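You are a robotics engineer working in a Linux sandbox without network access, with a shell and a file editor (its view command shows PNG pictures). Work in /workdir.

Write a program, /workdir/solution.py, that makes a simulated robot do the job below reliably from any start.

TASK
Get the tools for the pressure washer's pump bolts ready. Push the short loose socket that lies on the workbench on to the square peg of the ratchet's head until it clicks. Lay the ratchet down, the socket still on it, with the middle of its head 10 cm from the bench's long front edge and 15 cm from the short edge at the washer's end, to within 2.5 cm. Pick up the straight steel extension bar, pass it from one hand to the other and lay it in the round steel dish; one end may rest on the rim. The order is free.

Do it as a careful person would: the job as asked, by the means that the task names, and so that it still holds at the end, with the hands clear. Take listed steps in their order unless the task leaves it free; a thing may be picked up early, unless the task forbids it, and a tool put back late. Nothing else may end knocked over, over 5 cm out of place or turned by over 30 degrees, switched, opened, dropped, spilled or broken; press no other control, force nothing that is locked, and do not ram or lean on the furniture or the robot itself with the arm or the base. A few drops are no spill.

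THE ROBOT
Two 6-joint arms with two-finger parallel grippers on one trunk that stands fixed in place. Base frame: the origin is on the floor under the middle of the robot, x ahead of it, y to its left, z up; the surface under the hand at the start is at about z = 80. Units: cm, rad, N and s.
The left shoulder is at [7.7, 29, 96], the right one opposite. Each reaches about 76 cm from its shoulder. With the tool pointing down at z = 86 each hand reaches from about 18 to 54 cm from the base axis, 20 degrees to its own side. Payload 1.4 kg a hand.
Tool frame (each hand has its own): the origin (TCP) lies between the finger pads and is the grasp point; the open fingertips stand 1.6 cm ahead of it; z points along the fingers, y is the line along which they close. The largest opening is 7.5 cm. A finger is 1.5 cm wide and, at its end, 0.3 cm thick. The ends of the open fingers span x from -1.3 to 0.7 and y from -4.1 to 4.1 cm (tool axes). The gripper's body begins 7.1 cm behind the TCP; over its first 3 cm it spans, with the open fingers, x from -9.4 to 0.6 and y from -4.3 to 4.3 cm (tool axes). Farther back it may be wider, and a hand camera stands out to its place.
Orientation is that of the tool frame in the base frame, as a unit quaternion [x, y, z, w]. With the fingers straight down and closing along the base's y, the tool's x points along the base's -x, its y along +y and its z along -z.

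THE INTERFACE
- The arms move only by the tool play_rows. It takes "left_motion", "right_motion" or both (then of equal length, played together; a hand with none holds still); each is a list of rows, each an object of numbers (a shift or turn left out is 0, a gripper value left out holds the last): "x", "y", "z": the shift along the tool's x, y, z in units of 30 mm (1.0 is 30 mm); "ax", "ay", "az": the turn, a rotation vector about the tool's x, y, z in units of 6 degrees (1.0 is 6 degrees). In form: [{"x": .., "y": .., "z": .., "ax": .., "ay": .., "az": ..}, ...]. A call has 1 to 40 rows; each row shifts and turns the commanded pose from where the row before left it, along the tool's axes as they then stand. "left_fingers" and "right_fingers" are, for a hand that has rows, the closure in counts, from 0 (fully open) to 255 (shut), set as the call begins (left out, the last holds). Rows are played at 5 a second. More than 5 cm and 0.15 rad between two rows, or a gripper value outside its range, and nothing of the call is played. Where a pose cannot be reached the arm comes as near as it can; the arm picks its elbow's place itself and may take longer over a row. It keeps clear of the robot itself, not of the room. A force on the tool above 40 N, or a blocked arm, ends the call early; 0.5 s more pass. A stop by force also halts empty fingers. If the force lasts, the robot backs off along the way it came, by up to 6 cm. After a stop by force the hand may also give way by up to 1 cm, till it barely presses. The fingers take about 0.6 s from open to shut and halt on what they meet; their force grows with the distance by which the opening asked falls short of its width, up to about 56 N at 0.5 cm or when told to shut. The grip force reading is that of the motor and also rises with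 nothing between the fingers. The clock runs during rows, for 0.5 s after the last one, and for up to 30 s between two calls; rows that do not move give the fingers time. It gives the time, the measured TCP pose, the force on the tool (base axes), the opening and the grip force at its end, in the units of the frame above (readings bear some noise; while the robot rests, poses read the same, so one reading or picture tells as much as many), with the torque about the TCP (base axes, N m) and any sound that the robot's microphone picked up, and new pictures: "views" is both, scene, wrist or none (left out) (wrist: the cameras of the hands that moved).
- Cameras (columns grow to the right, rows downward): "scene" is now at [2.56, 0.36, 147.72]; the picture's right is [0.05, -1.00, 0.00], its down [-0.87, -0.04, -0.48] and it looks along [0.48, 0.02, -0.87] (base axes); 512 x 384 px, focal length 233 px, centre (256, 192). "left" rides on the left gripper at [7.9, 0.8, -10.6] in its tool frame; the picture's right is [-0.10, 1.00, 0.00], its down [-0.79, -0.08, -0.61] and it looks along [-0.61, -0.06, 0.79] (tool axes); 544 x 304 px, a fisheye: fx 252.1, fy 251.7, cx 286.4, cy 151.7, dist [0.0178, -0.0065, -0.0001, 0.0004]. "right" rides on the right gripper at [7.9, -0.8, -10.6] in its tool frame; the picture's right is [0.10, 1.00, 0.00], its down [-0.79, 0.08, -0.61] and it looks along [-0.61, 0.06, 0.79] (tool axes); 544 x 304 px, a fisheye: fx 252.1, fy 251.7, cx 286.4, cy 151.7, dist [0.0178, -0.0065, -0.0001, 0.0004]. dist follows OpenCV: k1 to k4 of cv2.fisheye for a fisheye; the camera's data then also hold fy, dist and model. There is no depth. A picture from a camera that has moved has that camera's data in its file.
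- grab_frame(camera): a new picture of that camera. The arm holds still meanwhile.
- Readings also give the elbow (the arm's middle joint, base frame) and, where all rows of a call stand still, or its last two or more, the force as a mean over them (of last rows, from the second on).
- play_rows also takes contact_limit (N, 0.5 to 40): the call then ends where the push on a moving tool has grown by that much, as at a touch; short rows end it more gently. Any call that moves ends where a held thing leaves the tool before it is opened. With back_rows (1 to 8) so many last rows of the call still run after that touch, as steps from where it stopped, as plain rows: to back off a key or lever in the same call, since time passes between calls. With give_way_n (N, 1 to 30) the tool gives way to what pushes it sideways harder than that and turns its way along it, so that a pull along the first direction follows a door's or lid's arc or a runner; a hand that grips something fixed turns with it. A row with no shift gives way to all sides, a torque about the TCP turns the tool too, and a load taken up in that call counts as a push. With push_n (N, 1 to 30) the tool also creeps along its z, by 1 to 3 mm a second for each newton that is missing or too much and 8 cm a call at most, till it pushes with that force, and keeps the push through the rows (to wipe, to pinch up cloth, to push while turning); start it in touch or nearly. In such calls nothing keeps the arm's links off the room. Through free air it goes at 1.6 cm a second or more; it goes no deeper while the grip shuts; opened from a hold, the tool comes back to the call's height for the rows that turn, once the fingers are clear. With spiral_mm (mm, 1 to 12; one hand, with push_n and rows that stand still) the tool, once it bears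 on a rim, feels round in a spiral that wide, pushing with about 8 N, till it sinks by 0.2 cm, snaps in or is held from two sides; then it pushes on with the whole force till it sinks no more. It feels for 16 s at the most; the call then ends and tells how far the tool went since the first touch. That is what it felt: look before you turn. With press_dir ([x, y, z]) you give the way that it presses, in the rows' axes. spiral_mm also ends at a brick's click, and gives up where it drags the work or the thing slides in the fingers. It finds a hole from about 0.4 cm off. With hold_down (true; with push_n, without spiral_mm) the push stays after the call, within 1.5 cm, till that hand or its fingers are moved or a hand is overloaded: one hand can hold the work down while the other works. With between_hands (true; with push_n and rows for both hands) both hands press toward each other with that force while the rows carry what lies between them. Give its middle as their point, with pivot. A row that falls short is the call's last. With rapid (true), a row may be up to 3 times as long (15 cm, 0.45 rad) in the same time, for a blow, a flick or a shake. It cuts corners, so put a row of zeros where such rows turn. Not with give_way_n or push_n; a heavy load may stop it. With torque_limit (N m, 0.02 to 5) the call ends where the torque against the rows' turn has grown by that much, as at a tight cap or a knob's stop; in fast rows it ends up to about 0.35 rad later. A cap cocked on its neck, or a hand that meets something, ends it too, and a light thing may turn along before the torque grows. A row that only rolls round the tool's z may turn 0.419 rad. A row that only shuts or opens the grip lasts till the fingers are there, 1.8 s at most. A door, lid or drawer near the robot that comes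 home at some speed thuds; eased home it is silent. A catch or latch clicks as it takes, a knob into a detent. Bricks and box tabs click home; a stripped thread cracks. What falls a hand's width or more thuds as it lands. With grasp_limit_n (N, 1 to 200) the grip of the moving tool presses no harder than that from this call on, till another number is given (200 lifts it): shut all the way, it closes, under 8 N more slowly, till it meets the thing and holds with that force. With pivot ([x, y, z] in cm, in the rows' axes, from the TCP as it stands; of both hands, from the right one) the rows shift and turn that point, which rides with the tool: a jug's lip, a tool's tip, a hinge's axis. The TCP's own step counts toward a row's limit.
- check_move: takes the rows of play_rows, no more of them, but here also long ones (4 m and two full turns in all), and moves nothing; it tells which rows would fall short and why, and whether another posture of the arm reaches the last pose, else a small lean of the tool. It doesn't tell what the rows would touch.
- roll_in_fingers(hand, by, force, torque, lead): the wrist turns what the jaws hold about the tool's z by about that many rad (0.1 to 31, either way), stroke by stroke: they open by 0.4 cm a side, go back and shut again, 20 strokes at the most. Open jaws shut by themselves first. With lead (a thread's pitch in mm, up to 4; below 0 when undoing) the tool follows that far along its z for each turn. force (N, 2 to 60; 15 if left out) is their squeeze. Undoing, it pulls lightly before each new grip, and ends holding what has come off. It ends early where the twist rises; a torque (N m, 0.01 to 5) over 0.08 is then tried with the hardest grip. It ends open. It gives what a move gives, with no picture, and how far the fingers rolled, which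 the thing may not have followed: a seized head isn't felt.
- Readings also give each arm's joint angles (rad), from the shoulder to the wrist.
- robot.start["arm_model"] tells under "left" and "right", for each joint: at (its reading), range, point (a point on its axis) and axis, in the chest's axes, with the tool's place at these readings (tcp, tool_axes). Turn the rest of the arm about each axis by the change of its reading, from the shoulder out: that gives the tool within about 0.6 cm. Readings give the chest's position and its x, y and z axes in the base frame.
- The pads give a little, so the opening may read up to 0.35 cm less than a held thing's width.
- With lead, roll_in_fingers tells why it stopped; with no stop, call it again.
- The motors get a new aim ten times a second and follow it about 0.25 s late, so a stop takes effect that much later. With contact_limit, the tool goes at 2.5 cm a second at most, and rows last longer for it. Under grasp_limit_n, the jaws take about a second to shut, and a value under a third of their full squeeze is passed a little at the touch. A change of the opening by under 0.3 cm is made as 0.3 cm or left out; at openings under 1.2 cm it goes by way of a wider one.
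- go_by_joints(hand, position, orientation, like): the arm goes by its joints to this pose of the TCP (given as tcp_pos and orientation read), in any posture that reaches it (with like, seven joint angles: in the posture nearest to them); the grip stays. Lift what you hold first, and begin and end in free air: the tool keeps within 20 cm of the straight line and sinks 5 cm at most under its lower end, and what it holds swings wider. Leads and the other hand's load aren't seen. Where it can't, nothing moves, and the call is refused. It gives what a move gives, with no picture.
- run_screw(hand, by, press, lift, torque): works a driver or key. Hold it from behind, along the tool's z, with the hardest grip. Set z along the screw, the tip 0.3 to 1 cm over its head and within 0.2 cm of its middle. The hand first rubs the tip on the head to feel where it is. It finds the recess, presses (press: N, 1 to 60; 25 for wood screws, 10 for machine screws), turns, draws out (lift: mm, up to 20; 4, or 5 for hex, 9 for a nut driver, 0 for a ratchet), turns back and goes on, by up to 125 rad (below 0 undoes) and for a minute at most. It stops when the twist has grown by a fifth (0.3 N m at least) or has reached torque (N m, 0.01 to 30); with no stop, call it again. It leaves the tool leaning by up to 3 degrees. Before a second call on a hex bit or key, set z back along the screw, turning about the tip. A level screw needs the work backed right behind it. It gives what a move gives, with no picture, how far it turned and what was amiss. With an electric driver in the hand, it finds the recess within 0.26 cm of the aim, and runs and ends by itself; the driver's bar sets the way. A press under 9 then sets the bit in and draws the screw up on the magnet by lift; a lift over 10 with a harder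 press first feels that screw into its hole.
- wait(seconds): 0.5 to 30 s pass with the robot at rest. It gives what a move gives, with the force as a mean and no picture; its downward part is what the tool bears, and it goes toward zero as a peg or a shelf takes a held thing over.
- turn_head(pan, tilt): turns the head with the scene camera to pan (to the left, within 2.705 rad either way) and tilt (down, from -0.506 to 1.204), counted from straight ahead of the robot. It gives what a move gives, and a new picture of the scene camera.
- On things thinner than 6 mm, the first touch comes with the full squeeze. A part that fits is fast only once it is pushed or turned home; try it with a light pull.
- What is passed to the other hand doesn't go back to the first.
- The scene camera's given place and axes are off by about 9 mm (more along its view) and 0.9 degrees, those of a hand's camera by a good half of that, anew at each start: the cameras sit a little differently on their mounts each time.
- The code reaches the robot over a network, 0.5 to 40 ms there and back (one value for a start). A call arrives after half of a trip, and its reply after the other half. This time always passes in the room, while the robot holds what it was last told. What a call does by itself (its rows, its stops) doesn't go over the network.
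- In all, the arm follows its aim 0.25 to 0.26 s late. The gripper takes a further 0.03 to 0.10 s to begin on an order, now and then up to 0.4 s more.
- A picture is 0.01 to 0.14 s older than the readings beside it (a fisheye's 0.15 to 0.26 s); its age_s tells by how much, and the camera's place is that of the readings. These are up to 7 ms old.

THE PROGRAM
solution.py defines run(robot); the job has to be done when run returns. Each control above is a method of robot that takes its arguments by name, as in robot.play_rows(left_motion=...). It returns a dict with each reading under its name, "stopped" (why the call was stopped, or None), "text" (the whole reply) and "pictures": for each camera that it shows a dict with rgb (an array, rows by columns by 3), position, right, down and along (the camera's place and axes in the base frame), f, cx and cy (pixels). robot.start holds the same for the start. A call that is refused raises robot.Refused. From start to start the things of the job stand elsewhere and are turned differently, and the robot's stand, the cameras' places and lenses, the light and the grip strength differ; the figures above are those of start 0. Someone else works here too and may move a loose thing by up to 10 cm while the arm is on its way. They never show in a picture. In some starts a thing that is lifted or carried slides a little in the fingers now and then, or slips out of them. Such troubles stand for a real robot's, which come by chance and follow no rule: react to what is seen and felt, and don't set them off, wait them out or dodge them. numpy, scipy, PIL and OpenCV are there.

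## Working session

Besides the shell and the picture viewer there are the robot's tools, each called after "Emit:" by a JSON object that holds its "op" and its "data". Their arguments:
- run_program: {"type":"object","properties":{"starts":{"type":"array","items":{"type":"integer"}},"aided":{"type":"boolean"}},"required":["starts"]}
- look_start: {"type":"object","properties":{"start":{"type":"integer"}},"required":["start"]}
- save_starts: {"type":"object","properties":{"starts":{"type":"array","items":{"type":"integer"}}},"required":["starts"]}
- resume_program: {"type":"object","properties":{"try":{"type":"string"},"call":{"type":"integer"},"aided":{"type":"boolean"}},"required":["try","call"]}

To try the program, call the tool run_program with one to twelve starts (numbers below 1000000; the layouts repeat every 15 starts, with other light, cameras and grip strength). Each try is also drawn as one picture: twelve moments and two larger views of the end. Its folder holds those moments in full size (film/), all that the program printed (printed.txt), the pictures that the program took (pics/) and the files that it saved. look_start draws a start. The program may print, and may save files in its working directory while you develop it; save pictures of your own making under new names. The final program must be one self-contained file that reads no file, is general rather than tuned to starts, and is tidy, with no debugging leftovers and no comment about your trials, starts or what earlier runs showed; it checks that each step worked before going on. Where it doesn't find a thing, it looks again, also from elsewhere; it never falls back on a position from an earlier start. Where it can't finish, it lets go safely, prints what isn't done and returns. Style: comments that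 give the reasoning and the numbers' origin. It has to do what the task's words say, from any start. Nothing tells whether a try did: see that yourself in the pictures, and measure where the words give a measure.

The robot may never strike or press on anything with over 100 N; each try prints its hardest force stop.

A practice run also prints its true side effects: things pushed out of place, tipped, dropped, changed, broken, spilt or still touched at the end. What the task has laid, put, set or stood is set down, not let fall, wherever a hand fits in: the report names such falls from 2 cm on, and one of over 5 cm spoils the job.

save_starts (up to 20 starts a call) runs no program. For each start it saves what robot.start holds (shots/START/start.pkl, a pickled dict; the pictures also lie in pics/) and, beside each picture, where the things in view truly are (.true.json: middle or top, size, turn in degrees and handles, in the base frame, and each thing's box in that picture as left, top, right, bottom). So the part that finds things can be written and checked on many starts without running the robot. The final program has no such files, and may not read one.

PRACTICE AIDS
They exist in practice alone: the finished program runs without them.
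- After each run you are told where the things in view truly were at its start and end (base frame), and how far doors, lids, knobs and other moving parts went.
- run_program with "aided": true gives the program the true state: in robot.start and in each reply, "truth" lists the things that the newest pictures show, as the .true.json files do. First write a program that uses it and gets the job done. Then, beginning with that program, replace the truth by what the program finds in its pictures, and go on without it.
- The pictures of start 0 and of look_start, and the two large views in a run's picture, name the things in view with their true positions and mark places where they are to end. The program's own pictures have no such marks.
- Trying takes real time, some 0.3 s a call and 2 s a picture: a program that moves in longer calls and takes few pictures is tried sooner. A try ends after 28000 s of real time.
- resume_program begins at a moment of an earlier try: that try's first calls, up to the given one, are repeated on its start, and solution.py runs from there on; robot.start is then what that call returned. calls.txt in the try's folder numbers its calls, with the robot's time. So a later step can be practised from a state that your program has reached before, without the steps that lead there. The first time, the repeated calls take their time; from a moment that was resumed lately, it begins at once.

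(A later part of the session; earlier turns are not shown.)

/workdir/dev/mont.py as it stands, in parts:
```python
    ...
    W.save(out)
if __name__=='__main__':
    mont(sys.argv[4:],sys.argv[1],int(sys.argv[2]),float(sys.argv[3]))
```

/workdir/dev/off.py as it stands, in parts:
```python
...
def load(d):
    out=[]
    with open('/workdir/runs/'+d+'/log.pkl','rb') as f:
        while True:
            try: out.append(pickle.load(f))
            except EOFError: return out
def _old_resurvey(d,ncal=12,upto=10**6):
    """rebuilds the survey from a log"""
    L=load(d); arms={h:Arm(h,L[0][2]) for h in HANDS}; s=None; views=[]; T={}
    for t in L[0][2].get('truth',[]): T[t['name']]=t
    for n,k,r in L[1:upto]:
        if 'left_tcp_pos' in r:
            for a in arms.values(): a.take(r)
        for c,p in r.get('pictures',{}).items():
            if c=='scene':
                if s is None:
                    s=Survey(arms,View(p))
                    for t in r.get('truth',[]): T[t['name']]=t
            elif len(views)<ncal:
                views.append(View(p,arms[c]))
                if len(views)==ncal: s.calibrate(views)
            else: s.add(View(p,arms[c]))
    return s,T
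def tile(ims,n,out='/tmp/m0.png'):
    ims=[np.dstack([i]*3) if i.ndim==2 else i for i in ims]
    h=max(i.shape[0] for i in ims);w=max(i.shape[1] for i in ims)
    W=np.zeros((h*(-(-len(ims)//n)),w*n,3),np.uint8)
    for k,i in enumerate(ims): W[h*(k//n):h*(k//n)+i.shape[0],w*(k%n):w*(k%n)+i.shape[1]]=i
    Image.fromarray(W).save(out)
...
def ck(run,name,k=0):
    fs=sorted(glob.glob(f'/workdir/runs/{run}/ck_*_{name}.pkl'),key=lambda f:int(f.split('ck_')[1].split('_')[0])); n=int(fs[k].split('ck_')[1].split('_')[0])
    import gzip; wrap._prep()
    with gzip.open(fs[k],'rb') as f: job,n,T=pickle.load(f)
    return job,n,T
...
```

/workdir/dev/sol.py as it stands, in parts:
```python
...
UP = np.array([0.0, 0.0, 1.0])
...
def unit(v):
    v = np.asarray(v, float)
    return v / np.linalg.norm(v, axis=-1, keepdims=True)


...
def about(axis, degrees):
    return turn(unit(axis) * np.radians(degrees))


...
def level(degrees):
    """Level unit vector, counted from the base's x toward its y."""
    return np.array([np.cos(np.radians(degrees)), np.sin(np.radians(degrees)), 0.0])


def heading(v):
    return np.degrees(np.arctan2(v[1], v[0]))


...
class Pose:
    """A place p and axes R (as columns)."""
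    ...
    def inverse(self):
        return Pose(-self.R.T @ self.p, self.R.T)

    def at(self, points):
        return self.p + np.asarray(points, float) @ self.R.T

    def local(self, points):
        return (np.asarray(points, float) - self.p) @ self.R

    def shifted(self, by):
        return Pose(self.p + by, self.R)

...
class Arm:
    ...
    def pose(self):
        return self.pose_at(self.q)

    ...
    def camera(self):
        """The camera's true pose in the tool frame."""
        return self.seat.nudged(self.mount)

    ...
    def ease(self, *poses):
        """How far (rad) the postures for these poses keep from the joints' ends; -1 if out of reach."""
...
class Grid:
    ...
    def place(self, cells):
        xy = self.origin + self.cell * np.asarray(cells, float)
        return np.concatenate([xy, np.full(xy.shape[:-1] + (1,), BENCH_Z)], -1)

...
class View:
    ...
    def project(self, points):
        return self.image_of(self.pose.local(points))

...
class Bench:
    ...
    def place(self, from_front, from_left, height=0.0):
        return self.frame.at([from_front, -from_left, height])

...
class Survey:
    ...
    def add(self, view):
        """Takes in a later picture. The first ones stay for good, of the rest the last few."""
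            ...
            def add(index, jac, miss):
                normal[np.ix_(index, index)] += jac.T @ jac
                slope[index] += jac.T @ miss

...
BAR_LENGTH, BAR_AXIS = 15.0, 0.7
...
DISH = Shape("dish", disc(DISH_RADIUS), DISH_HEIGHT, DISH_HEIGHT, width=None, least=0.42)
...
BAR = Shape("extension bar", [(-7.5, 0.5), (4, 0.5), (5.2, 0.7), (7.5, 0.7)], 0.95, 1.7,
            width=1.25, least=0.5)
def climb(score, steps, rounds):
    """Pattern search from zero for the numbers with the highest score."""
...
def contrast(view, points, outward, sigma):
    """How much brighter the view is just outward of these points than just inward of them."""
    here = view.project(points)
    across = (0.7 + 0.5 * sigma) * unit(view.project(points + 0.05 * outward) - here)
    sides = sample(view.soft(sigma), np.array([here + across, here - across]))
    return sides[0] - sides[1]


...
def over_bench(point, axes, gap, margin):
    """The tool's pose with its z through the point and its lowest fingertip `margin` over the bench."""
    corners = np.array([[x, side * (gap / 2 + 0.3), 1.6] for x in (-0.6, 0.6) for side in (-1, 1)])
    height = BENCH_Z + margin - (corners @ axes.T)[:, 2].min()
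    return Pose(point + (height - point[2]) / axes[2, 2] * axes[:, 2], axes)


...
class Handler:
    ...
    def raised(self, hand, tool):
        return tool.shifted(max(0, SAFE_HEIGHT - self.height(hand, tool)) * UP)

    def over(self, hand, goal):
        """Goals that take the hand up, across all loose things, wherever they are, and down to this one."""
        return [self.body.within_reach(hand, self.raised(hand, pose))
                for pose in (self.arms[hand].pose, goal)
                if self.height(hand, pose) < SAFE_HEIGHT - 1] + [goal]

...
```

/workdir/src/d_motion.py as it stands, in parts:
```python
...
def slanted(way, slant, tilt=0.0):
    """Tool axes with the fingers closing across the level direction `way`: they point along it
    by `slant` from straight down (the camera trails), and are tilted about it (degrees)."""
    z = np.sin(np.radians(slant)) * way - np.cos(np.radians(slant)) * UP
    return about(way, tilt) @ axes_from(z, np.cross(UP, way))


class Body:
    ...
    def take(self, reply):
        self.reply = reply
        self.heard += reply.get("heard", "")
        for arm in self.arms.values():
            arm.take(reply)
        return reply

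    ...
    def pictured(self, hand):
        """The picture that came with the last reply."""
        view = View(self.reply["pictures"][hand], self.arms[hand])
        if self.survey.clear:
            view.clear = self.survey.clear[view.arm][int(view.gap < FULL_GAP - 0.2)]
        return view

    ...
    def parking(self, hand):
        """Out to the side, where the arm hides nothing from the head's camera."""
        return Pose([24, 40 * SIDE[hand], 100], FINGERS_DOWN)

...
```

View /tmp/m0.png

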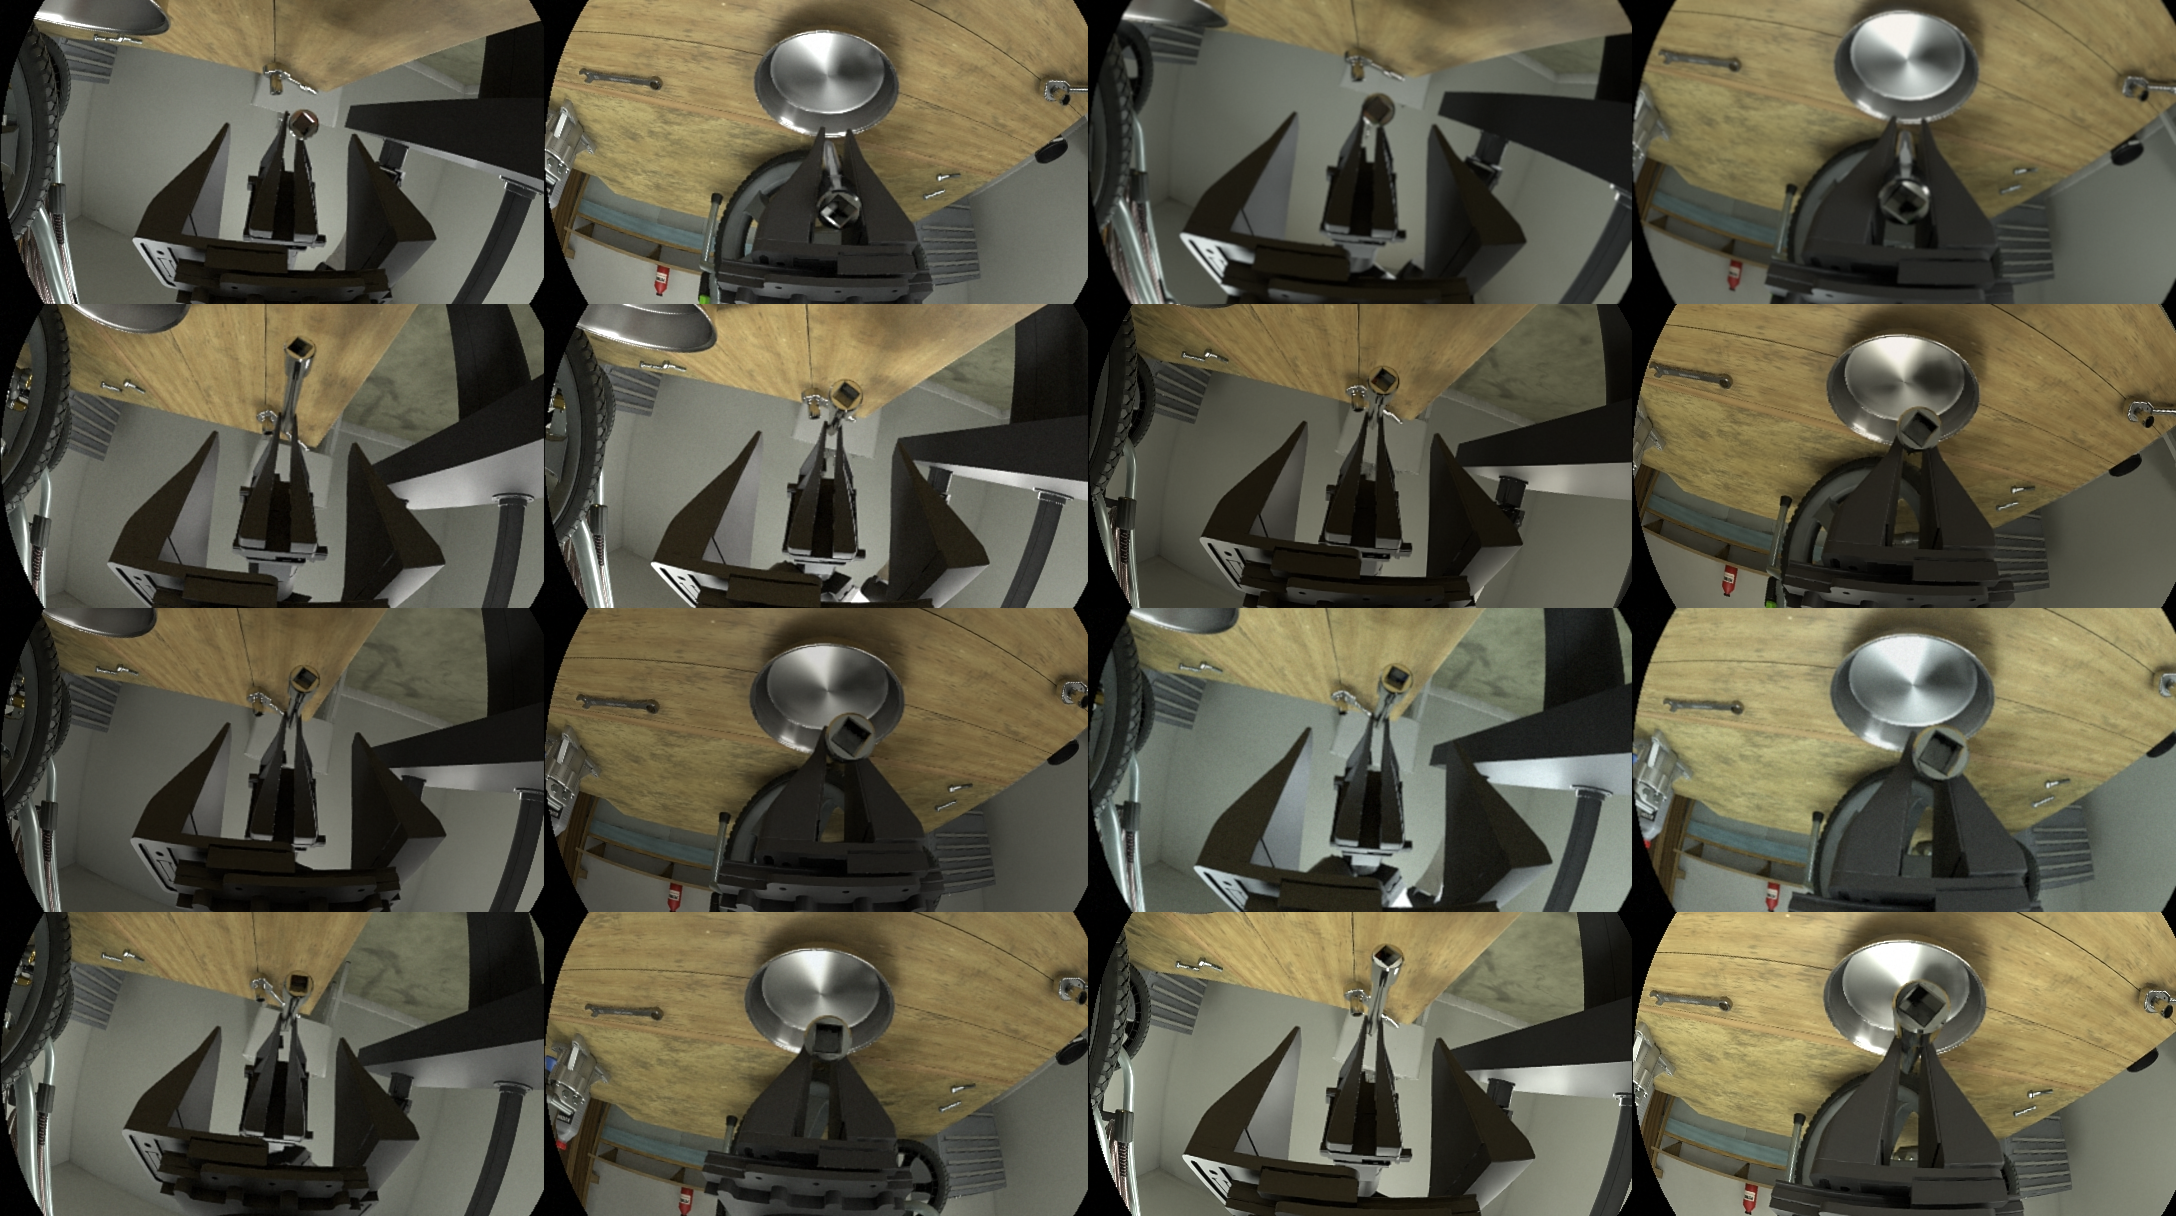

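```bash
cd /workdir; sed -n 1,140p src/b_survey.py; cat dev/wrap.py
```

```text
# ---------------------------------------------------------------- pictures

def blur(image, sigma):
    return cv2.GaussianBlur(image.astype(np.float32), (0, 0), sigma)


def sample(image, pixels, border=0.0):
    """Bilinear values of a float image at pixels (..., 2)."""
    flat = np.asarray(pixels, np.float32).reshape(-1, 2)
    rows = -(-len(flat) // 1024)        # OpenCV's maps must stay under 32768 on a side
    grid = np.zeros((rows * 1024, 2), np.float32)
    grid[:len(flat)] = flat
    values = cv2.remap(image, grid.reshape(rows, 1024, 2), None, cv2.INTER_LINEAR,
                       borderValue=border)
    return values.reshape((-1,) + image.shape[2:])[:len(flat)].reshape(
        np.shape(pixels)[:-1] + image.shape[2:])


class Grid:
    """A level raster over the bench; rows run along x, columns along y."""

    def __init__(self, x0, x1, y0, y1, cell):
        self.origin, self.cell = np.array([x0, y0], float), cell
        rows, columns = np.mgrid[:round((x1 - x0) / cell), :round((y1 - y0) / cell)]
        self.points = self.place(np.stack([rows, columns], -1))
        self.shape = rows.shape

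    def place(self, cells):
        xy = self.origin + self.cell * np.asarray(cells, float)
        return np.concatenate([xy, np.full(xy.shape[:-1] + (1,), BENCH_Z)], -1)

    def pixels(self, points):
        return ((np.asarray(points)[..., :2] - self.origin) / self.cell)[..., ::-1]


# All that the hands can reach of the bench: finely for its grain, coarsely for searching.
FINE = Grid(18, 74, -48, 42, 0.1)
COARSE = Grid(14, 78, -52, 52, 0.2)


class View:
    """A picture with its lens, its given pose and the best estimate of its true pose."""

    def __init__(self, picture, arm=None):
        self.rgb, self.arm = picture["rgb"], arm
        self.focal = np.array([picture["f"], picture.get("fy", picture["f"])])
        self.centre = np.array([picture["cx"], picture["cy"]])
        self.dist = picture.get("dist")
        self.given = camera_pose(picture)
        if arm:
            self.q, self.gap = arm.q, arm.gap
        self.pose = self.expected()
        self.grey = np.log(self.rgb.astype(np.float32).mean(2) + 10)
        self.grains, self.softened = {}, {}
        self.tied = 0
        self.find_wood()

    def expected(self):
        return self.arm.pose_at(self.q) @ self.arm.camera if self.arm else self.given

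    @property
    def tool(self):
        """Where the tool was, going by this picture."""
        return self.pose @ self.arm.camera.inverse()

    def bend(self, angle):
        return 1 + np.polyval(np.r_[self.dist[::-1], 0], angle * angle)

    def image_of(self, v):
        """Pixels of points given in the camera's own axes."""
        if self.dist is None:
            return v[..., :2] / np.maximum(v[..., 2:], 1e-6) * self.focal + self.centre
        off = np.hypot(v[..., 0], v[..., 1]) + 1e-9
        angle = np.minimum(np.arctan2(off, v[..., 2]), 1.6)
        return v[..., :2] * (angle * self.bend(angle) / off)[..., None] * self.focal + self.centre

    def project(self, points):
        return self.image_of(self.pose.local(points))

    def soft(self, sigma):
        if sigma not in self.softened:
            self.softened[sigma] = blur(self.grey, sigma)
        return self.softened[sigma]

    def find_wood(self):
        """Wood is the warmest large surface. Its tint shifts with the light, so it is read from
        each picture; the floor lies 0.35 below it on this scale, steel and the fingers 0.55."""
        logs = np.log(blur(self.rgb, 0.8) + 4)
        warmth = 2 * logs[..., 0] - logs[..., 1] - logs[..., 2]
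        ahead = sample(warmth, self.project(COARSE.points[100:220:3, 120:380:3]), np.nan)
        ahead = ahead[np.isfinite(ahead)]
        if len(ahead) < 50:
            ahead = warmth.ravel()
        self.tint = warmth - np.median(ahead[ahead > np.percentile(ahead, 85) - 0.25])
        self.wood = (self.tint > -0.22) & (logs[..., 0] > np.log(35))
        # The share of each pixel that is not wood, from red less blue, scaled to be zero on any
        # grey (wood has e^0.42 times the red that grey has). It is linear, so edges stay put.
        # Steel that mirrors the bench counts as wood: only its upper faces show.
        ratio = np.median((logs[..., 0] - logs[..., 2])[self.wood]) if self.wood.any() else 0.4
        red = blur(self.rgb[..., 0] - np.exp(ratio - 0.42) * self.rgb[..., 2], 0.5)
        around = (blur(red * self.wood, 7) + 0.01 * red.max()) / (blur(self.wood, 7) + 0.02)
        self.steel = np.clip(1.25 - red / np.maximum(0.6 * around, 5), 0, 1).astype(np.float32)
        self.clear = np.ones_like(self.steel)

    def grain(self, coarse, bench):
        """The bench top as seen from straight above, band-passed to leave the grain without
        the shadows: (grain, where it is valid, the pose it was drawn with)."""
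        if coarse in self.grains:
            drift = self.grains[coarse][2].step_to(self.pose)
            if np.linalg.norm(drift[:3]) + 25 * np.linalg.norm(drift[3:]) < 0.15:
                return self.grains[coarse]
        grid = COARSE if coarse else FINE
        v = self.pose.local(grid.points).astype(np.float32)
        pixels = self.image_of(v).astype(np.float32)
        wood = cv2.morphologyEx(self.wood.astype(np.uint8), cv2.MORPH_CLOSE, np.ones((3, 3)))
        wood = cv2.erode(wood, np.ones((5, 5)), borderValue=0)
        footprint = (v * v).sum(-1) / self.focal[0] / (self.pose.p[2] - BENCH_Z)    # cm a pixel
        valid = (cv2.remap(wood, pixels, None, cv2.INTER_NEAREST) * bench.covers(grid.points, 1.2)
                 * (footprint < (2.8 * grid.cell if self.arm else 0.9))).astype(np.float32)
        smooth = blur(self.grey, 0.9 if coarse and self.arm else 0.5)
        grey = cv2.remap(smooth, pixels, None, cv2.INTER_LINEAR) * valid
        band = sum(sign * blur(grey, s) / (blur(valid, s) + 1e-3) for sign, s in ((1, 1), (-1, 4.5)))
        self.grains[coarse] = np.tanh(band * valid / 0.05), valid, self.pose
        return self.grains[coarse]


def match_patches(first, second, half, search, most):
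    """Cells of `first` and the cells of `second` that show the same grain, by correlation."""
    size = 2 * half + 1
    usable = (cv2.blur(first[1], (size, size)) > 0.93) & (cv2.blur(second[1], (size, size)) > 0.6)
    cells = np.argwhere(usable[half:-half:half, half:-half:half]) * half + half
    cells = cells[np.unique(np.linspace(0, len(cells) - 1, min(most, len(cells))).astype(int))]
    padded = cv2.copyMakeBorder(second[0], search, search, search, search, cv2.BORDER_CONSTANT)
    pairs = []
    for r, c in cells:
        score = cv2.matchTemplate(
            padded[r - half:r + half + 1 + 2 * search, c - half:c + half + 1 + 2 * search],
            first[0][r - half:r + half + 1, c - half:c + half + 1], cv2.TM_CCOEFF_NORMED)
import sys, os, re, pickle, time, traceback, numpy as np
np.set_printoptions(precision=2,suppress=True,linewidth=220)
def load_log(d):
    out=[]
    with open('/workdir/runs/'+d+'/log.pkl','rb') as f:
        while True:
            try: out.append(pickle.load(f))
            except (EOFError,pickle.UnpicklingError): return out
class Diverged(BaseException): pass
def differs(a,b):
    if isinstance(a,dict): return set(a)!=set(b) or any(differs(a[k],b[k]) for k in a)
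    if isinstance(a,list): return len(a)!=len(b) or any(differs(x,y) for x,y in zip(a,b))
    if isinstance(a,float): return abs(a-b)>0.03
    return a!=b
class Log:
    """logs calls; replays the first `upto` calls of an earlier log"""
    class Refused(Exception): pass
    def __init__(s,robot,past=None,upto=0,strict=True):
        s.r=robot; s.past=past; s.upto=upto; s.n=0; s.truth={}; s.strict=strict
        s.start=past[0][2] if past else robot.start
        if robot: s.Refused=robot.Refused
        s.f=open('log.pkl','wb') if robot else None; s.put(('start',{},s.start)); s.up(s.start)
    def put(s,x):
        if s.f: pickle.dump(x,s.f); s.f.flush()
    def up(s,r):
        for t in r.get('truth',[]): s.truth[t['name']]=t
    def __getattr__(s,name):
        def call(**k):
            s.n+=1
            if s.n<=s.upto and s.n<len(s.past):
                n0,k0,out=s.past[s.n]
                if n0!=name or differs(k,k0):
                    print('DIVERGED at',s.n)
                    if s.strict or n0!=name: raise Diverged()
                k=k0
            elif s.r is None: raise Diverged()
            else: out=getattr(s.r,name)(**k)
            s.put((name,k,out)); s.up(out)
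            ex=' | '.join(l for l in out.get('text','').split('\n') if l and not l.startswith(('left_','right_','clock','chest','head pan','left joints','right joints')))
            if ex: print(f'   [#{s.n} {name}] {ex}')
            return out
        return call
def start_id():
    m=re.search(r'start(\d+)',os.getcwd()); return int(m.group(1)) if m else None
ROBOT=[None]
def note(*a):
    r=ROBOT[0]; print(f'#{r.n}',*[round(float(x),2) if isinstance(x,(float,np.floating)) else x for x in a])
def truth(*names):
    T=ROBOT[0].truth; return [(n[:4],T[n]['centre'],T[n]['yaw'],T[n]['tilt']) for n in T if any(n.startswith(x) for x in names)]
def wrapped(main,robot,resume=None,strict=True):
    import sol; sol.note=note; sol.truth=truth
    real=sys.stdout; sys.stdout=open('dev.txt','w',buffering=1); t=time.time()
    try:
        ROBOT[0]=Log(robot,load_log(resume[0]),resume[1],strict) if resume else Log(robot)
        main(ROBOT[0])
    except (Exception,Diverged):
        traceback.print_exc(file=sys.stdout); print(traceback.format_exc()[-400:],file=real)
    finally:
        print('calls',ROBOT[0].n,'real time',round(time.time()-t),'cpu',round(time.process_time())); sys.stdout=real
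def offline(main,run,upto=10**6,strict=True):
    import sol; sol.note=note; sol.truth=truth
    ROBOT[0]=Log(None,load_log(run),upto,strict)
    try: return main(ROBOT[0])
    except Diverged: print('end of replay at',ROBOT[0].n)

# ---- checkpoints
def _shape(name):
    import sol; return next(v for v in vars(sol).values() if isinstance(v,sol.Shape) and v.name==name)
def _prep():
    import sol; sol.note=note; sol.truth=truth
    sol.Shape.__reduce__=lambda s:(_shape,(s.name,))
    def gs(v):
        d=dict(v.__dict__); d['softened']={}
        d['grains']={k:(g[0].astype(np.float16),g[1].astype(np.uint8),g[2]) for k,g in v.grains.items()}
        return d
    def ss(v,d):
        d['grains']={k:(g[0].astype(np.float32),g[1].astype(np.float32),g[2]) for k,g in d['grains'].items()}
        v.__dict__.update(d)
    sol.View.__getstate__=gs; sol.View.__setstate__=ss
def save(job,name):
    import gzip
    r=job.body.robot; job.body.robot=None
    with gzip.open(f'ck_{r.n}_{name}.pkl','wb',1) as f: pickle.dump((job,r.n,r.truth),f)
    job.body.robot=r
def restore(run,call):
    import gzip,glob
    _prep()
    with gzip.open(sorted(glob.glob(f'/workdir/runs/{run}/ck_{call}_*.pkl'))[0],'rb') as f: return pickle.load(f)
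STEPS=('fit_socket_on','take_ratchet','find_head','lay_ratchet','fetch_bar','pass_bar','lay_bar','look_round','clear_hands')
def marked():
    import sol
    for name in STEPS:
        if hasattr(sol.Job,name):
            def w(self,*a,_f=getattr(sol.Job,name),_n=name,**k):
                note('>>>',_n,'t',self.body.reply['clock'])
                if self.body.robot.r is not None: save(self,_n)
                return _f(self,*a,**k)
            setattr(sol.Job,name,w)
def go(robot,code='job.do()',resume=None):
    import sol
    _prep(); marked()
    real=sys.stdout; sys.stdout=open('dev.txt','w',buffering=1); t=time.time()
    try:
        R=ROBOT[0]=Log(robot)
        if resume:
            job,R.n,R.truth=restore(*resume); job.body.robot=R
        else: job=sol.Job(R)
        exec(code,{**vars(sol),'job':job})
    except Exception:
        traceback.print_exc(file=sys.stdout); print(traceback.format_exc()[-400:],file=real)
    finally:
        print('calls',ROBOT[0].n,'real time',round(time.time()-t),'cpu',round(time.process_time())); sys.stdout=real
```

```bash
cd /workdir; cat > dev/t_end2.py <<'E'
from off import *
import sys,time
RR,HH=0.85,0.48
def fit_bar_end(view, bar, tool):
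    pivot, side = bar.at([bar.local(tool.p)[0], 0, BAR_AXIS]), tool.R[:, 1]
    near = np.sign(bar.local(view.pose.p)[0])
    end = bar.at([near * BAR_LENGTH / 2, 0, BAR_AXIS])
    ring = np.array([level(a) for a in range(0, 360, 10)])
    flats = np.repeat(ring[::9], 5, axis=0)
    square = HH * (flats + np.tile(np.linspace(-0.8, 0.8, 5), 4)[:, None] * np.cross(UP, flats))
    def edges(shifts, points, outward, sigma):
        ends = (end + shifts @ bar.R.T)[..., None, :]
        up = unit(np.cross(ends - pivot, side))
        points, outward = (v[:, :1] * side + v[:, 1:2] * up for v in (points, outward))
        return np.tanh(contrast(view, ends + points, outward, sigma) / 0.4)
    def score(shifts, roll, sigma):
        R = about(UP, roll).T
        return (np.abs(edges(shifts, RR * ring, ring, sigma)).mean(-1) + edges(shifts, square @ R, flats @ R, sigma).mean(-1)) / 2
    shifts = np.stack(np.meshgrid(np.arange(-3, 3.1, 0.75), np.arange(-1.2, 1.21, 0.08), np.arange(-4, 4.01, 0.08)), -1).reshape(-1, 3)
    shifts = shifts[np.argsort(-np.abs(edges(shifts, RR * ring, ring, 1.2)).mean(-1))[:1500]]
    rolls = np.arange(0, 90, 10)
    scores = np.array([score(shifts, roll, 1.2) for roll in rolls])
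    k, n = np.unravel_index(scores.argmax(), scores.shape)
    far=np.linalg.norm(shifts[:,1:]-shifts[n,1:],axis=1)>0.6
    second=scores[:,far].max() if far.any() else 0
    sight = unit(end + bar.R@shifts[n] - view.pose.p) @ bar.R
    def sh(x): return shifts[n] + x[0] * sight + [0, x[1], x[2]]
    x, best = climb(lambda x: score(sh(x), rolls[k] + x[3], 0.7), [0.3, 0.04, 0.04, 4], 4)
    return end + bar.R@sh(x), sh(x)*[near,1,1], best, scores.max(), second, rolls[k]+x[3]
if __name__=='__main__':
  ims=[]
  for run in sys.argv[1:]:
    L=load(run); job,n,T=ck(run,'pass_bar'); job2,n2,_=ck(run,'lay_bar')
    heads=[]
    for i,(nm,k,r) in enumerate(L[1:],1):
        if i<=n: continue
        if 'left_tcp_pos' in r:
            for a in job.arms.values(): a.take(r)
            job.body.reply=r
        if 'right' in r.get('pictures',{}):
            v=job.body.pictured('right'); job.body.survey.add(v)
            if v.gap>5: bar=job.load('left'); tool=job.arms['left'].pose
            else:
                tool=v.tool; bar=tool@Pose([0,0,0],slanted(np.array([1.,0,0]),50)).inverse()@Pose([2.0,0,-BAR_AXIS])
            t0=time.time(); e,sh,best,s1,s2,roll=fit_bar_end(v,bar,tool)
            hd=(job2.load('right') if 0 else None)
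            print(run,i,'held' if v.gap<5 else 'offer',sh,round(best,2),round(s1,2),round(s2,2),round(roll), 'len',round(np.linalg.norm(e-tool.p),2), 'head-len right',round(7.5+job2.held['right'][1].inverse().p[0],2),'left prior',round(7.5-job.held['left'][1].inverse().p[0],2),round(time.time()-t0,1))
            c=v.project(e).astype(int); im=cv2.copyMakeBorder(v.rgb,50,50,50,50,0)[c[1]:c[1]+100,c[0]:c[0]+100]; im=cv2.resize(im,None,fx=3,fy=3,interpolation=cv2.INTER_CUBIC)
            rad=np.linalg.norm(v.project(e+RR*tool.R[:,1])-v.project(e))
            pc=(v.project(e)-c+50.5)*3
            for a in range(0,360,20): cv2.circle(im,tuple((pc+3*rad*level(a)[:2]).astype(int)),1,(0,255,0),-1)
            ims.append(im)
            if v.gap<5: break
  tile(ims,6)
E
cd dev; python3 t_end2.py $(cd ../runs; ls -d 034_* 033_*)
```

```text
033_start103 108 offer [-0.86 -0.41  0.73] 0.76 0.74 0.59 -5 len 11.95 head-len right 3.9 left prior 12.79 2.2
033_start103 118 held [-1.09 -0.06  1.33] 0.69 0.6 0.42 85 len 4.61 head-len right 3.9 left prior 12.79 1.0
033_start200 118 offer [ 0.   -0.45  0.29] 0.7 0.62 0.46 55 len 12.75 head-len right 4.09 left prior 12.71 1.7
033_start200 128 held [-1.24 -0.02  1.07] 0.67 0.65 0.42 54 len 4.39 head-len right 4.09 left prior 12.71 0.9
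034_start300 110 offer [ 0.15 -0.09  0.18] 0.73 0.7 0.61 56 len 12.33 head-len right 4.9 left prior 12.15 1.4
034_start300 120 held [-2.56  0.29  3.  ] 0.66 0.66 0.62 60 len 4.21 head-len right 4.9 left prior 12.15 0.7
034_start301 101 offer [-0.79 -0.22  0.37] 0.69 0.61 0.58 61 len 11.73 head-len right 4.7 left prior 12.49 1.7
034_start301 114 held [-0.94 -0.02 -0.47] 0.69 0.62 0.42 57 len 4.58 head-len right 4.7 left prior 12.49 1.2
034_start302 100 offer [-0.17 -0.37  0.58] 0.75 0.64 0.61 55 len 12.46 head-len right 5.7 left prior 12.62 1.2
034_start302 112 held [-0.42  0.07  0.27] 0.6 0.55 0.38 54 len 5.09 head-len right 5.7 left prior 12.62 0.8
034_start303 95 offer [-3.14 -0.57 -0.43] 0.64 0.66 0.6 0 len 9.73 head-len right 5.3 left prior 12.77 1.4
034_start303 105 held [ 0.3   0.03 -0.03] 0.71 0.66 0.46 0 len 5.8 head-len right 5.3 left prior 12.77 0.7
034_start304 97 offer [-1.73 -0.34 -0.44] 0.58 0.59 0.56 65 len 10.71 head-len right 5.1 left prior 12.33 2.4
034_start304 109 held [-0.07 -0.01 -0.01] 0.71 0.65 0.45 62 len 5.43 head-len right 5.1 left prior 12.33 0.7
034_start305 97 offer [-2.59 -0.36 -1.4 ] 0.68 0.76 0.71 54 len 10.21 head-len right 5.5 left prior 12.5 1.5
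034_start305 110 offer [-3.62 -0.55 -0.97] 0.57 0.53 0.43 70 len 9.12 head-len right 5.5 left prior 12.5 0.9
034_start305 120 held [-0.27  0.1   0.85] 0.63 0.54 0.4 52 len 5.3 head-len right 5.5 left prior 12.5 1.8
034_start306 92 offer [-0.34  0.06 -0.63] 0.6 0.61 0.44 52 len 12.15 head-len right 4.64 left prior 12.36 1.1
034_start306 102 held [-0.53  0.    2.28] 0.64 0.62 0.52 58 len 5.47 head-len right 4.64 left prior 12.36 0.7
034_start307 96 offer [-2.83 -0.59 -0.78] 0.62 0.6 0.58 60 len 10.02 head-len right 5.3 left prior 12.67 1.7
034_start307 106 held [-0.15 -0.07  0.02] 0.72 0.67 0.5 57 len 5.35 head-len right 5.3 left prior 12.67 0.7
034_start308 94 offer [-2.83 -0.38 -1.19] 0.63 0.65 0.61 48 len 9.96 head-len right 6.1 left prior 12.53 1.6
034_start308 105 held [ 0.64 -0.05 -0.62] 0.63 0.51 0.45 56 len 6.17 head-len right 6.1 left prior 12.53 0.6
034_start309 92 offer [-2.11 -0.69 -0.66] 0.6 0.6 0.54 68 len 10.64 head-len right 4.9 left prior 12.61 1.6
034_start309 105 held [-0.38 -0.03 -0.  ] 0.65 0.6 0.46 66 len 5.12 head-len right 4.9 left prior 12.61 0.7
034_start311 97 offer [-3.93 -0.33 -2.65] 0.71 0.7 0.65 55 len 9.26 head-len right 5.5 left prior 12.4 2.0
034_start311 107 held [ 0.11  0.03 -1.09] 0.64 0.59 0.5 58 len 5.71 head-len right 5.5 left prior 12.4 1.3
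034_start313 97 offer [-3.49 -0.65 -0.87] 0.7 0.68 0.66 78 len 9.54 head-len right 5.1 left prior 12.86 2.4
034_start313 107 held [ 0.07 -0.03  0.01] 0.68 0.61 0.42 78 len 5.57 head-len right 5.1 left prior 12.86 1.7
```

View /tmp/m0.png

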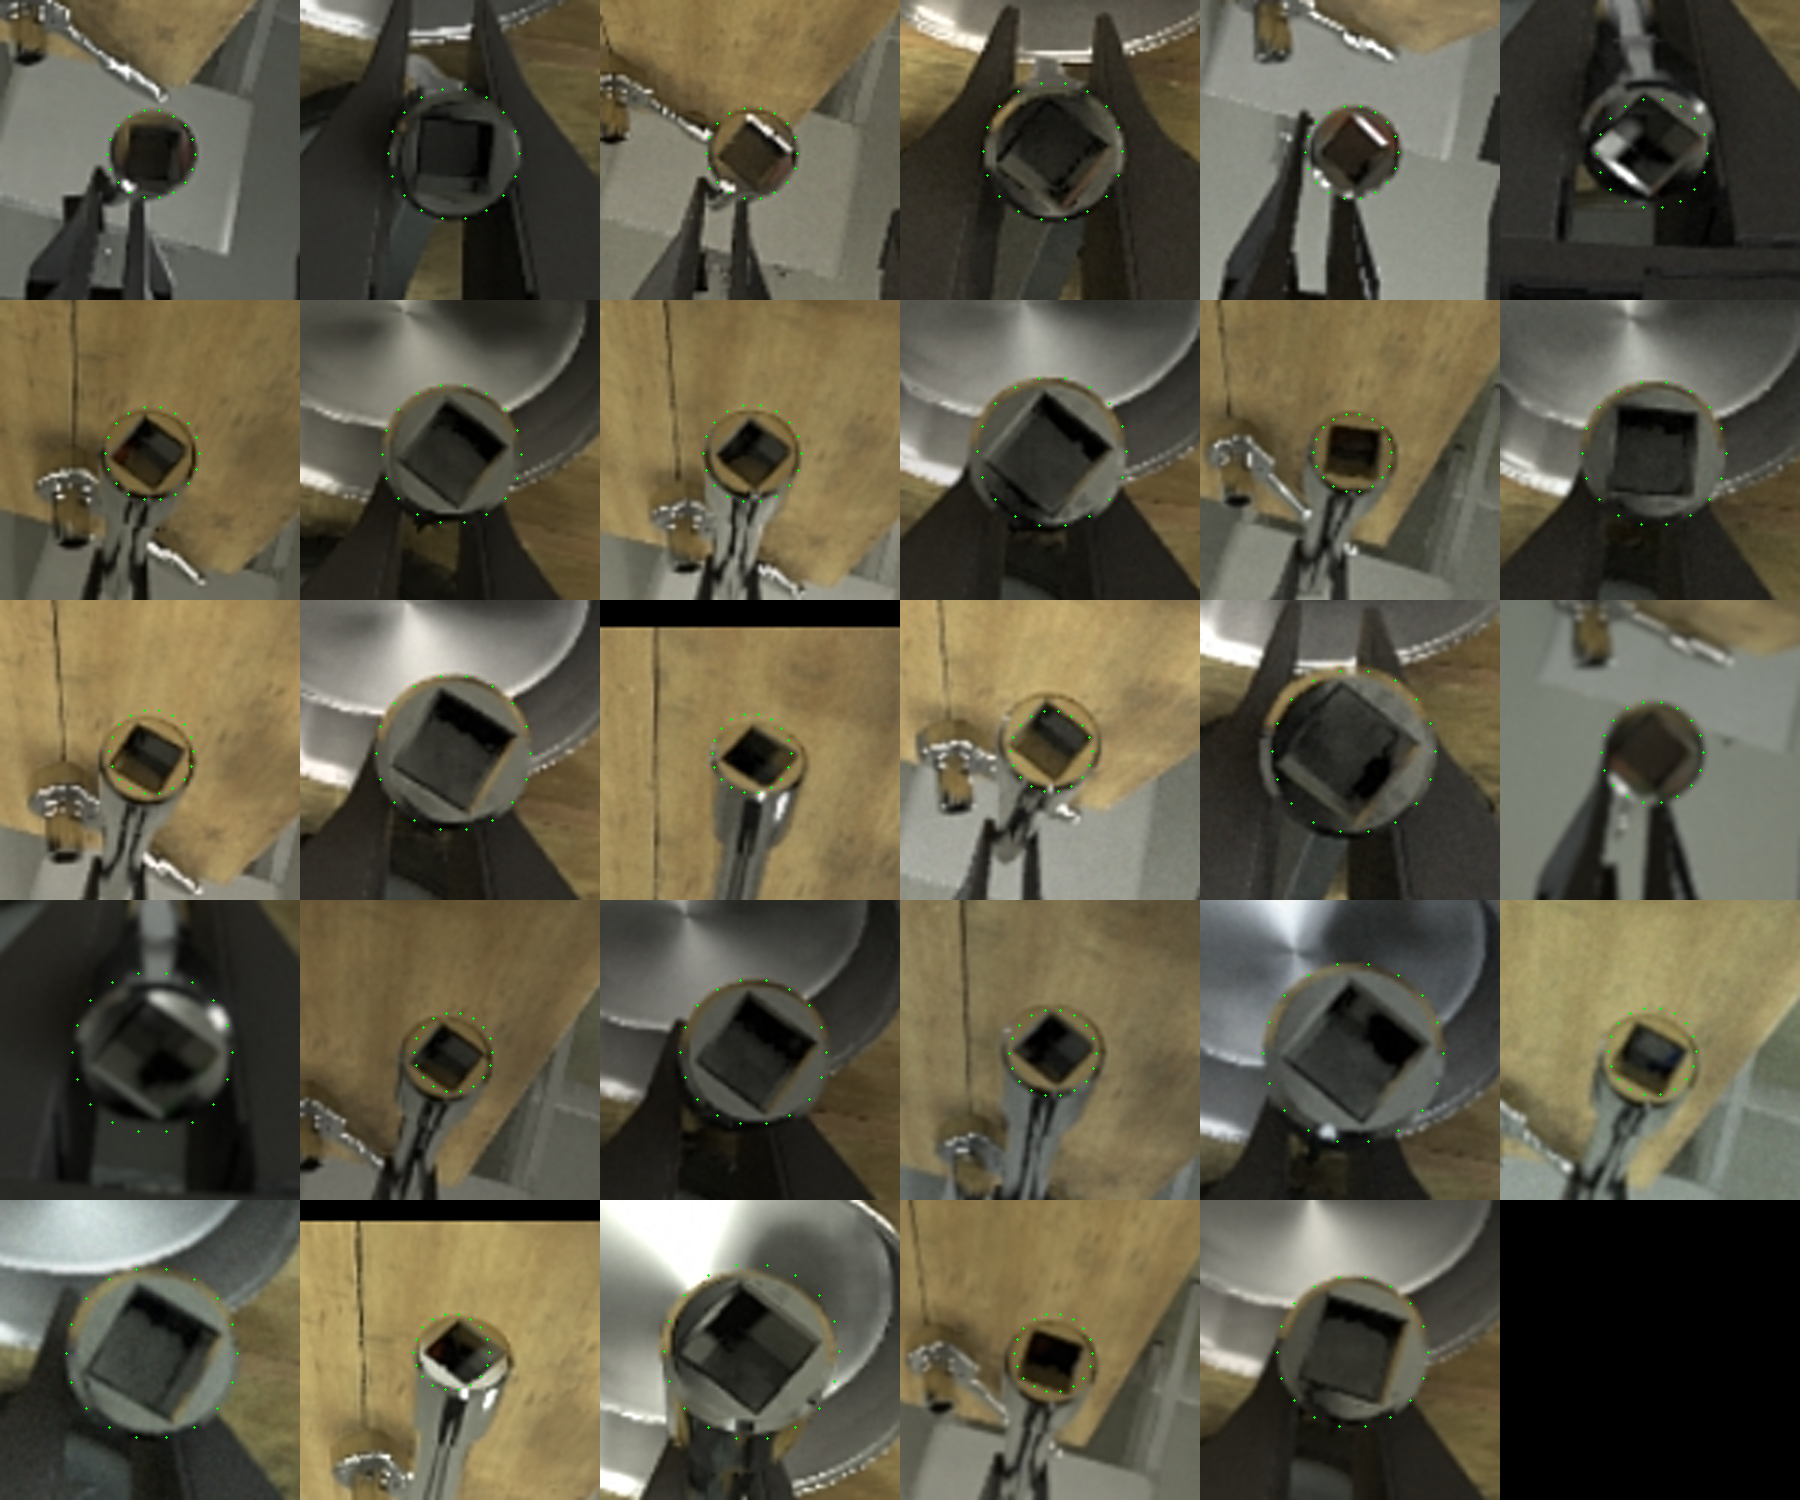

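```bash
cd /workdir/dev; cat > t_stuck.py <<'E'
from off import *
job,n,T=ck('034_start306','look_round')
a=job.arms['right']; print(a.pose.p, a.pose.R, a.q, a.limits.T, 'ease',a.ease(a.pose), 'cam',a.pose.at(a.camera.p))
for g in job.over('right',job.body.parking('right')): print(g.p, a.ease(g), g.at(a.camera.p))
print('raised',job.raised('right',a.pose).p, a.ease(job.raised('right',a.pose)))
L=load('034_start306')
for i in range(108,116):
    nm,k,r=L[i]; print(i,nm,r.get('right_tcp_pos'),r.get('right_joint angles'))
job,n,T=ck('034_start306','clear_hands')
dish=job.places[DISH]; arm=job.arms['right']; print(dish.p, job.held['right'][1].p, job.held['right'][1].R)
E
python3 t_stuck.py; cat ../runs/034_start306/calls.txt | sed -n 108,116p | cut -c1-200
```

```text
[30.84  0.14 84.17] [[-0.23 -0.02  0.97]
 [ 0.03  1.    0.02]
 [-0.97  0.03 -0.23]] [ 1.22  0.48  2.46 -0.73  2.73  0.64] [[-2.58 -1.54  0.03 -1.54  0.03 -2.06]
 [ 3.02  2.06  3.05  1.54  3.11  2.06]] ease 0.3756824590785479 cam [18.9  -0.06 79.24]
[30.84  0.14 97.27] 0.3756898794654262 [18.9  -0.06 92.34]
[ 24. -40. 100.] 0.21764841266816148 [ 16.47 -40.17 110.5 ]
raised [30.84  0.14 97.27] 0.3756898794654262
108 play_rows [33.81, -1.53, 80.8] [1.148, 0.628, 0.0, 2.445, -0.923, 2.663, 0.543]
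109 play_rows [33.94, -1.38, 80.78] [1.152, 0.648, 0.0, 2.438, -0.951, 2.679, 0.543]
110 play_rows [33.99, -1.43, 80.8] [1.15, 0.646, 0.0, 2.438, -0.951, 2.681, 0.543]
111 play_rows [31.62, -1.03, 83.86] [1.222, 0.482, 0.0, 2.464, -0.733, 2.73, 0.635]
112 play_rows [31.64, -1.07, 83.81] [1.222, 0.482, 0.0, 2.464, -0.731, 2.73, 0.637]
113 play_rows [31.64, -1.06, 83.94] [1.222, 0.478, 0.0, 2.464, -0.733, 2.731, 0.637]
114 play_rows [31.65, -1.07, 83.95] [1.222, 0.478, 0.0, 2.464, -0.731, 2.731, 0.635]
115 play_rows [31.64, -1.07, 83.95] [1.222, 0.478, 0.0, 2.464, -0.731, 2.731, 0.635]
[ 49.02 -10.54  80.  ] [ 0.06 -0.05  2.98] [[-0.26  0.   -0.97]
 [ 0.    1.    0.  ]
 [ 0.97 -0.   -0.26]]
108 299.7 s play_rows
109 301.1 s play_rows
110 303.2 s play_rows
111 305.3 s play_rows
112 307.0 s play_rows
113 307.9 s play_rows
114 308.8 s play_rows
115 309.7 s play_rows
116 314.1 s play_rows
```

```bash
cd /workdir/dev; cat > t_slant.py <<'E'
from off import *
for run in ('034_start300','034_start306'):
    job,n,T=ck(run,'fetch_bar'); a=job.arms['left']; place=job.places[BAR]; print(run,place.p,heading(place.R[:,0]))
    shoulder=a.points[0]
    along = place.R[:, 0] * np.sign(place.R[:, 0] @ (place.p - shoulder))
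    point = place.p - 4.4 * along + BAR_AXIS * UP
    outward = np.sign(np.cross(along, point - shoulder)[2])
    for slant in range(10,41,5):
        row=[]
        for askew in range(0,36,5):
            t=over_bench(point, slanted(about(UP, outward * askew) @ along, slant), 2.8+askew/25, 0.1)
            c=t.at(a.camera.p)
            row.append(f'{a.ease(t,t.shifted(4*UP)):5.2f}({c[0]:.0f},{c[2]:.0f})')
        print(slant,*row)
E
python3 t_slant.py; grep -n -A12 "^#96 last look" ../runs/034_start300/dev.txt | cut -c1-200; python3 - <<'E'
import sys; sys.path.insert(0,'/workdir/dev')
from off import *
L=load('034_start300')
for i in range(96,107):
    nm,k,r=L[i]; print(i,nm,r.get('left_tcp_pos'),r.get('left_contact_force'),r.get('left_joint angles'),[t['centre'] for t in r.get('truth',[]) if t['name'].startswith('ext')])
E
```

```text
034_start300 [ 32.24 -18.92  80.  ] -4.250000000000031
10 -1.00(18,90) -1.00(18,90) -1.00(19,90) -1.00(19,90) -1.00(19,90) -1.00(20,90) -1.00(20,90) -1.00(21,90)
15 -1.00(17,90) -1.00(18,90) -1.00(18,90) -1.00(18,90) -0.05(19,90) -0.02(19,90)  0.00(20,90)  0.02(20,90)
20  0.03(17,89)  0.07(17,89)  0.10(17,89)  0.13(18,89)  0.15(18,89)  0.17(18,89)  0.19(19,89)  0.20(20,89)
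25  0.13(16,88)  0.17(16,88)  0.20(16,88)  0.23(17,88)  0.26(17,88)  0.28(18,88)  0.29(19,88)  0.31(19,88)
30  0.20(15,87)  0.24(16,87)  0.28(16,87)  0.31(16,87)  0.34(17,87)  0.36(17,87)  0.38(18,87)  0.40(19,87)
35  0.25(15,86)  0.30(15,86)  0.34(15,86)  0.38(16,86)  0.41(16,86)  0.43(17,86)  0.45(18,86)  0.47(18,86)
40  0.30(15,84)  0.35(15,84)  0.40(15,84)  0.43(15,84)  0.47(16,84)  0.49(17,84)  0.52(17,84)  0.54(18,84)
034_start306 [ 32.69 -13.08  80.  ] -2.250000000000031
10  0.25(19,90)  0.25(19,90)  0.25(19,90)  0.25(20,90)  0.25(20,90)  0.25(20,90)  0.25(21,90)  0.25(21,90)
15  0.30(18,89)  0.31(18,89)  0.32(19,89)  0.33(19,89)  0.33(19,89)  0.34(20,89)  0.34(20,89)  0.35(21,89)
20  0.35(18,88)  0.36(18,88)  0.38(18,88)  0.39(18,88)  0.40(19,88)  0.41(19,88)  0.42(20,88)  0.43(20,88)
25  0.39(17,88)  0.41(17,88)  0.43(17,88)  0.45(18,88)  0.46(18,88)  0.48(18,88)  0.49(19,88)  0.50(20,88)
30  0.43(16,87)  0.46(16,87)  0.48(17,87)  0.50(17,87)  0.52(17,87)  0.54(18,87)  0.55(18,87)  0.56(19,87)
35  0.46(16,85)  0.50(16,85)  0.53(16,85)  0.55(17,85)  0.57(17,85)  0.59(17,85)  0.61(18,85)  0.62(19,85)
40  0.50(15,84)  0.53(16,84)  0.57(16,84)  0.60(16,84)  0.62(17,84)  0.65(17,84)  0.66(18,84)  0.68(18,84)
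54:#96 last look extension bar rise 3.0 shift [-0.02 -0.2   0.  ] 0.82 [('exte', [31.8, -18.8, 80.7], -91.0, 91)]
55-#104 grasped 1.09 [ 0.11 -0.53  0.27] [('exte', [31.8, -20.3, 80.8], -109.0, 91)]
56-#104 bar grip: slant 26.32 -20.15 [-4.65  0.02  1.8 ]
57-#104 >>> pass_bar t 236.8
58-#104 offer 8 32 6.0
59-   [#109 grab_frame] taken
60-#109 bar sighted [34.14 -4.63 87.27] [ 0.01 -1.    0.01] -> [34.29 -4.49 86.33] [ 0.04 -0.98 -0.2 ] 0.49 [('exte', [34.0, -3.8, 87.3], -177.0, 91)]
61-#114 both 1.28 1.08 [-1.  -0.9  0. ] [-0.8  0.   0.5] [ 1.98 -0.27  0.66] [('exte', [34.2, -3.7, 87.3], -176.0, 91)]
62-   [#119 grab_frame] taken
63-#119 bar sighted [34.51 -4.68 86.06] [-0.04  0.98  0.19] -> [34.62 -4.02 85.47] [ 0.01  1.   -0.09] 0.98 [('exte', [34.3, -3.8, 87.0], -175.0, 92)]
64-#119 >>> lay_bar t 270.4
65-#120 locate dish [ 48.66 -17.53  80.  ] 0.0 0.75 []
66-Setback: the right hand cannot get at the dish.
96 play_rows [27.58, -19.02, 86.12] [-0.3, 0.4, 1.7] [1.192, 0.948, 0.0, 0.918, 0.949, 1.874, 0.81] [[31.8, -18.8, 80.7]]
97 play_rows [27.63, -19.03, 85.69] [1.1, -0.8, 1.3] [1.192, 0.953, 0.0, 0.923, 0.939, 1.874, 0.81] [[31.8, -18.8, 80.7]]
98 play_rows [27.58, -19.26, 83.28] [0.6, -0.2, 2.8] [1.194, 0.972, 0.0, 0.984, 0.855, 1.874, 0.819] [[31.8, -18.8, 80.7]]
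99 play_rows [27.57, -19.07, 82.54] [0.5, -2.4, 3.5] [1.194, 0.986, 0.0, 0.986, 0.853, 1.876, 0.817] [[31.8, -18.8, 80.7]]
100 play_rows [27.61, -19.03, 82.51] [0.8, -2.5, 4.2] [1.192, 0.988, 0.0, 0.986, 0.853, 1.878, 0.815] [[31.8, -18.8, 80.7]]
101 play_rows [27.6, -19.03, 82.54] [3.2, -8.6, 5.4] [1.192, 0.981, 0.0, 0.997, 0.845, 1.878, 0.817] [[31.8, -18.8, 80.7]]
102 play_rows [27.58, -19.03, 82.49] [1.7, -5.6, 6.3] [1.192, 0.977, 0.0, 1.005, 0.836, 1.878, 0.815] [[31.8, -18.8, 80.7]]
103 play_rows [27.59, -19.03, 82.46] [0.1, -1.0, 7.4] [1.192, 0.979, 0.0, 1.005, 0.834, 1.878, 0.815] [[31.8, -18.8, 80.7]]
104 play_rows [27.8, -19.53, 82.48] [0.1, -2.7, 6.6] [1.196, 0.974, 0.0, 1.019, 0.801, 1.885, 0.813] [[31.8, -20.3, 80.8]]
105 play_rows [27.56, -19.21, 84.14] [-1.4, 1.6, -1.5] [1.196, 0.974, 0.0, 0.948, 0.899, 1.88, 0.812] [[31.5, -20.0, 82.2]]
106 play_rows [27.53, -19.32, 84.09] [3.7, -9.1, -1.7] [1.197, 0.97, 0.0, 0.958, 0.885, 1.881, 0.815] [[31.5, -20.1, 82.1]]
```

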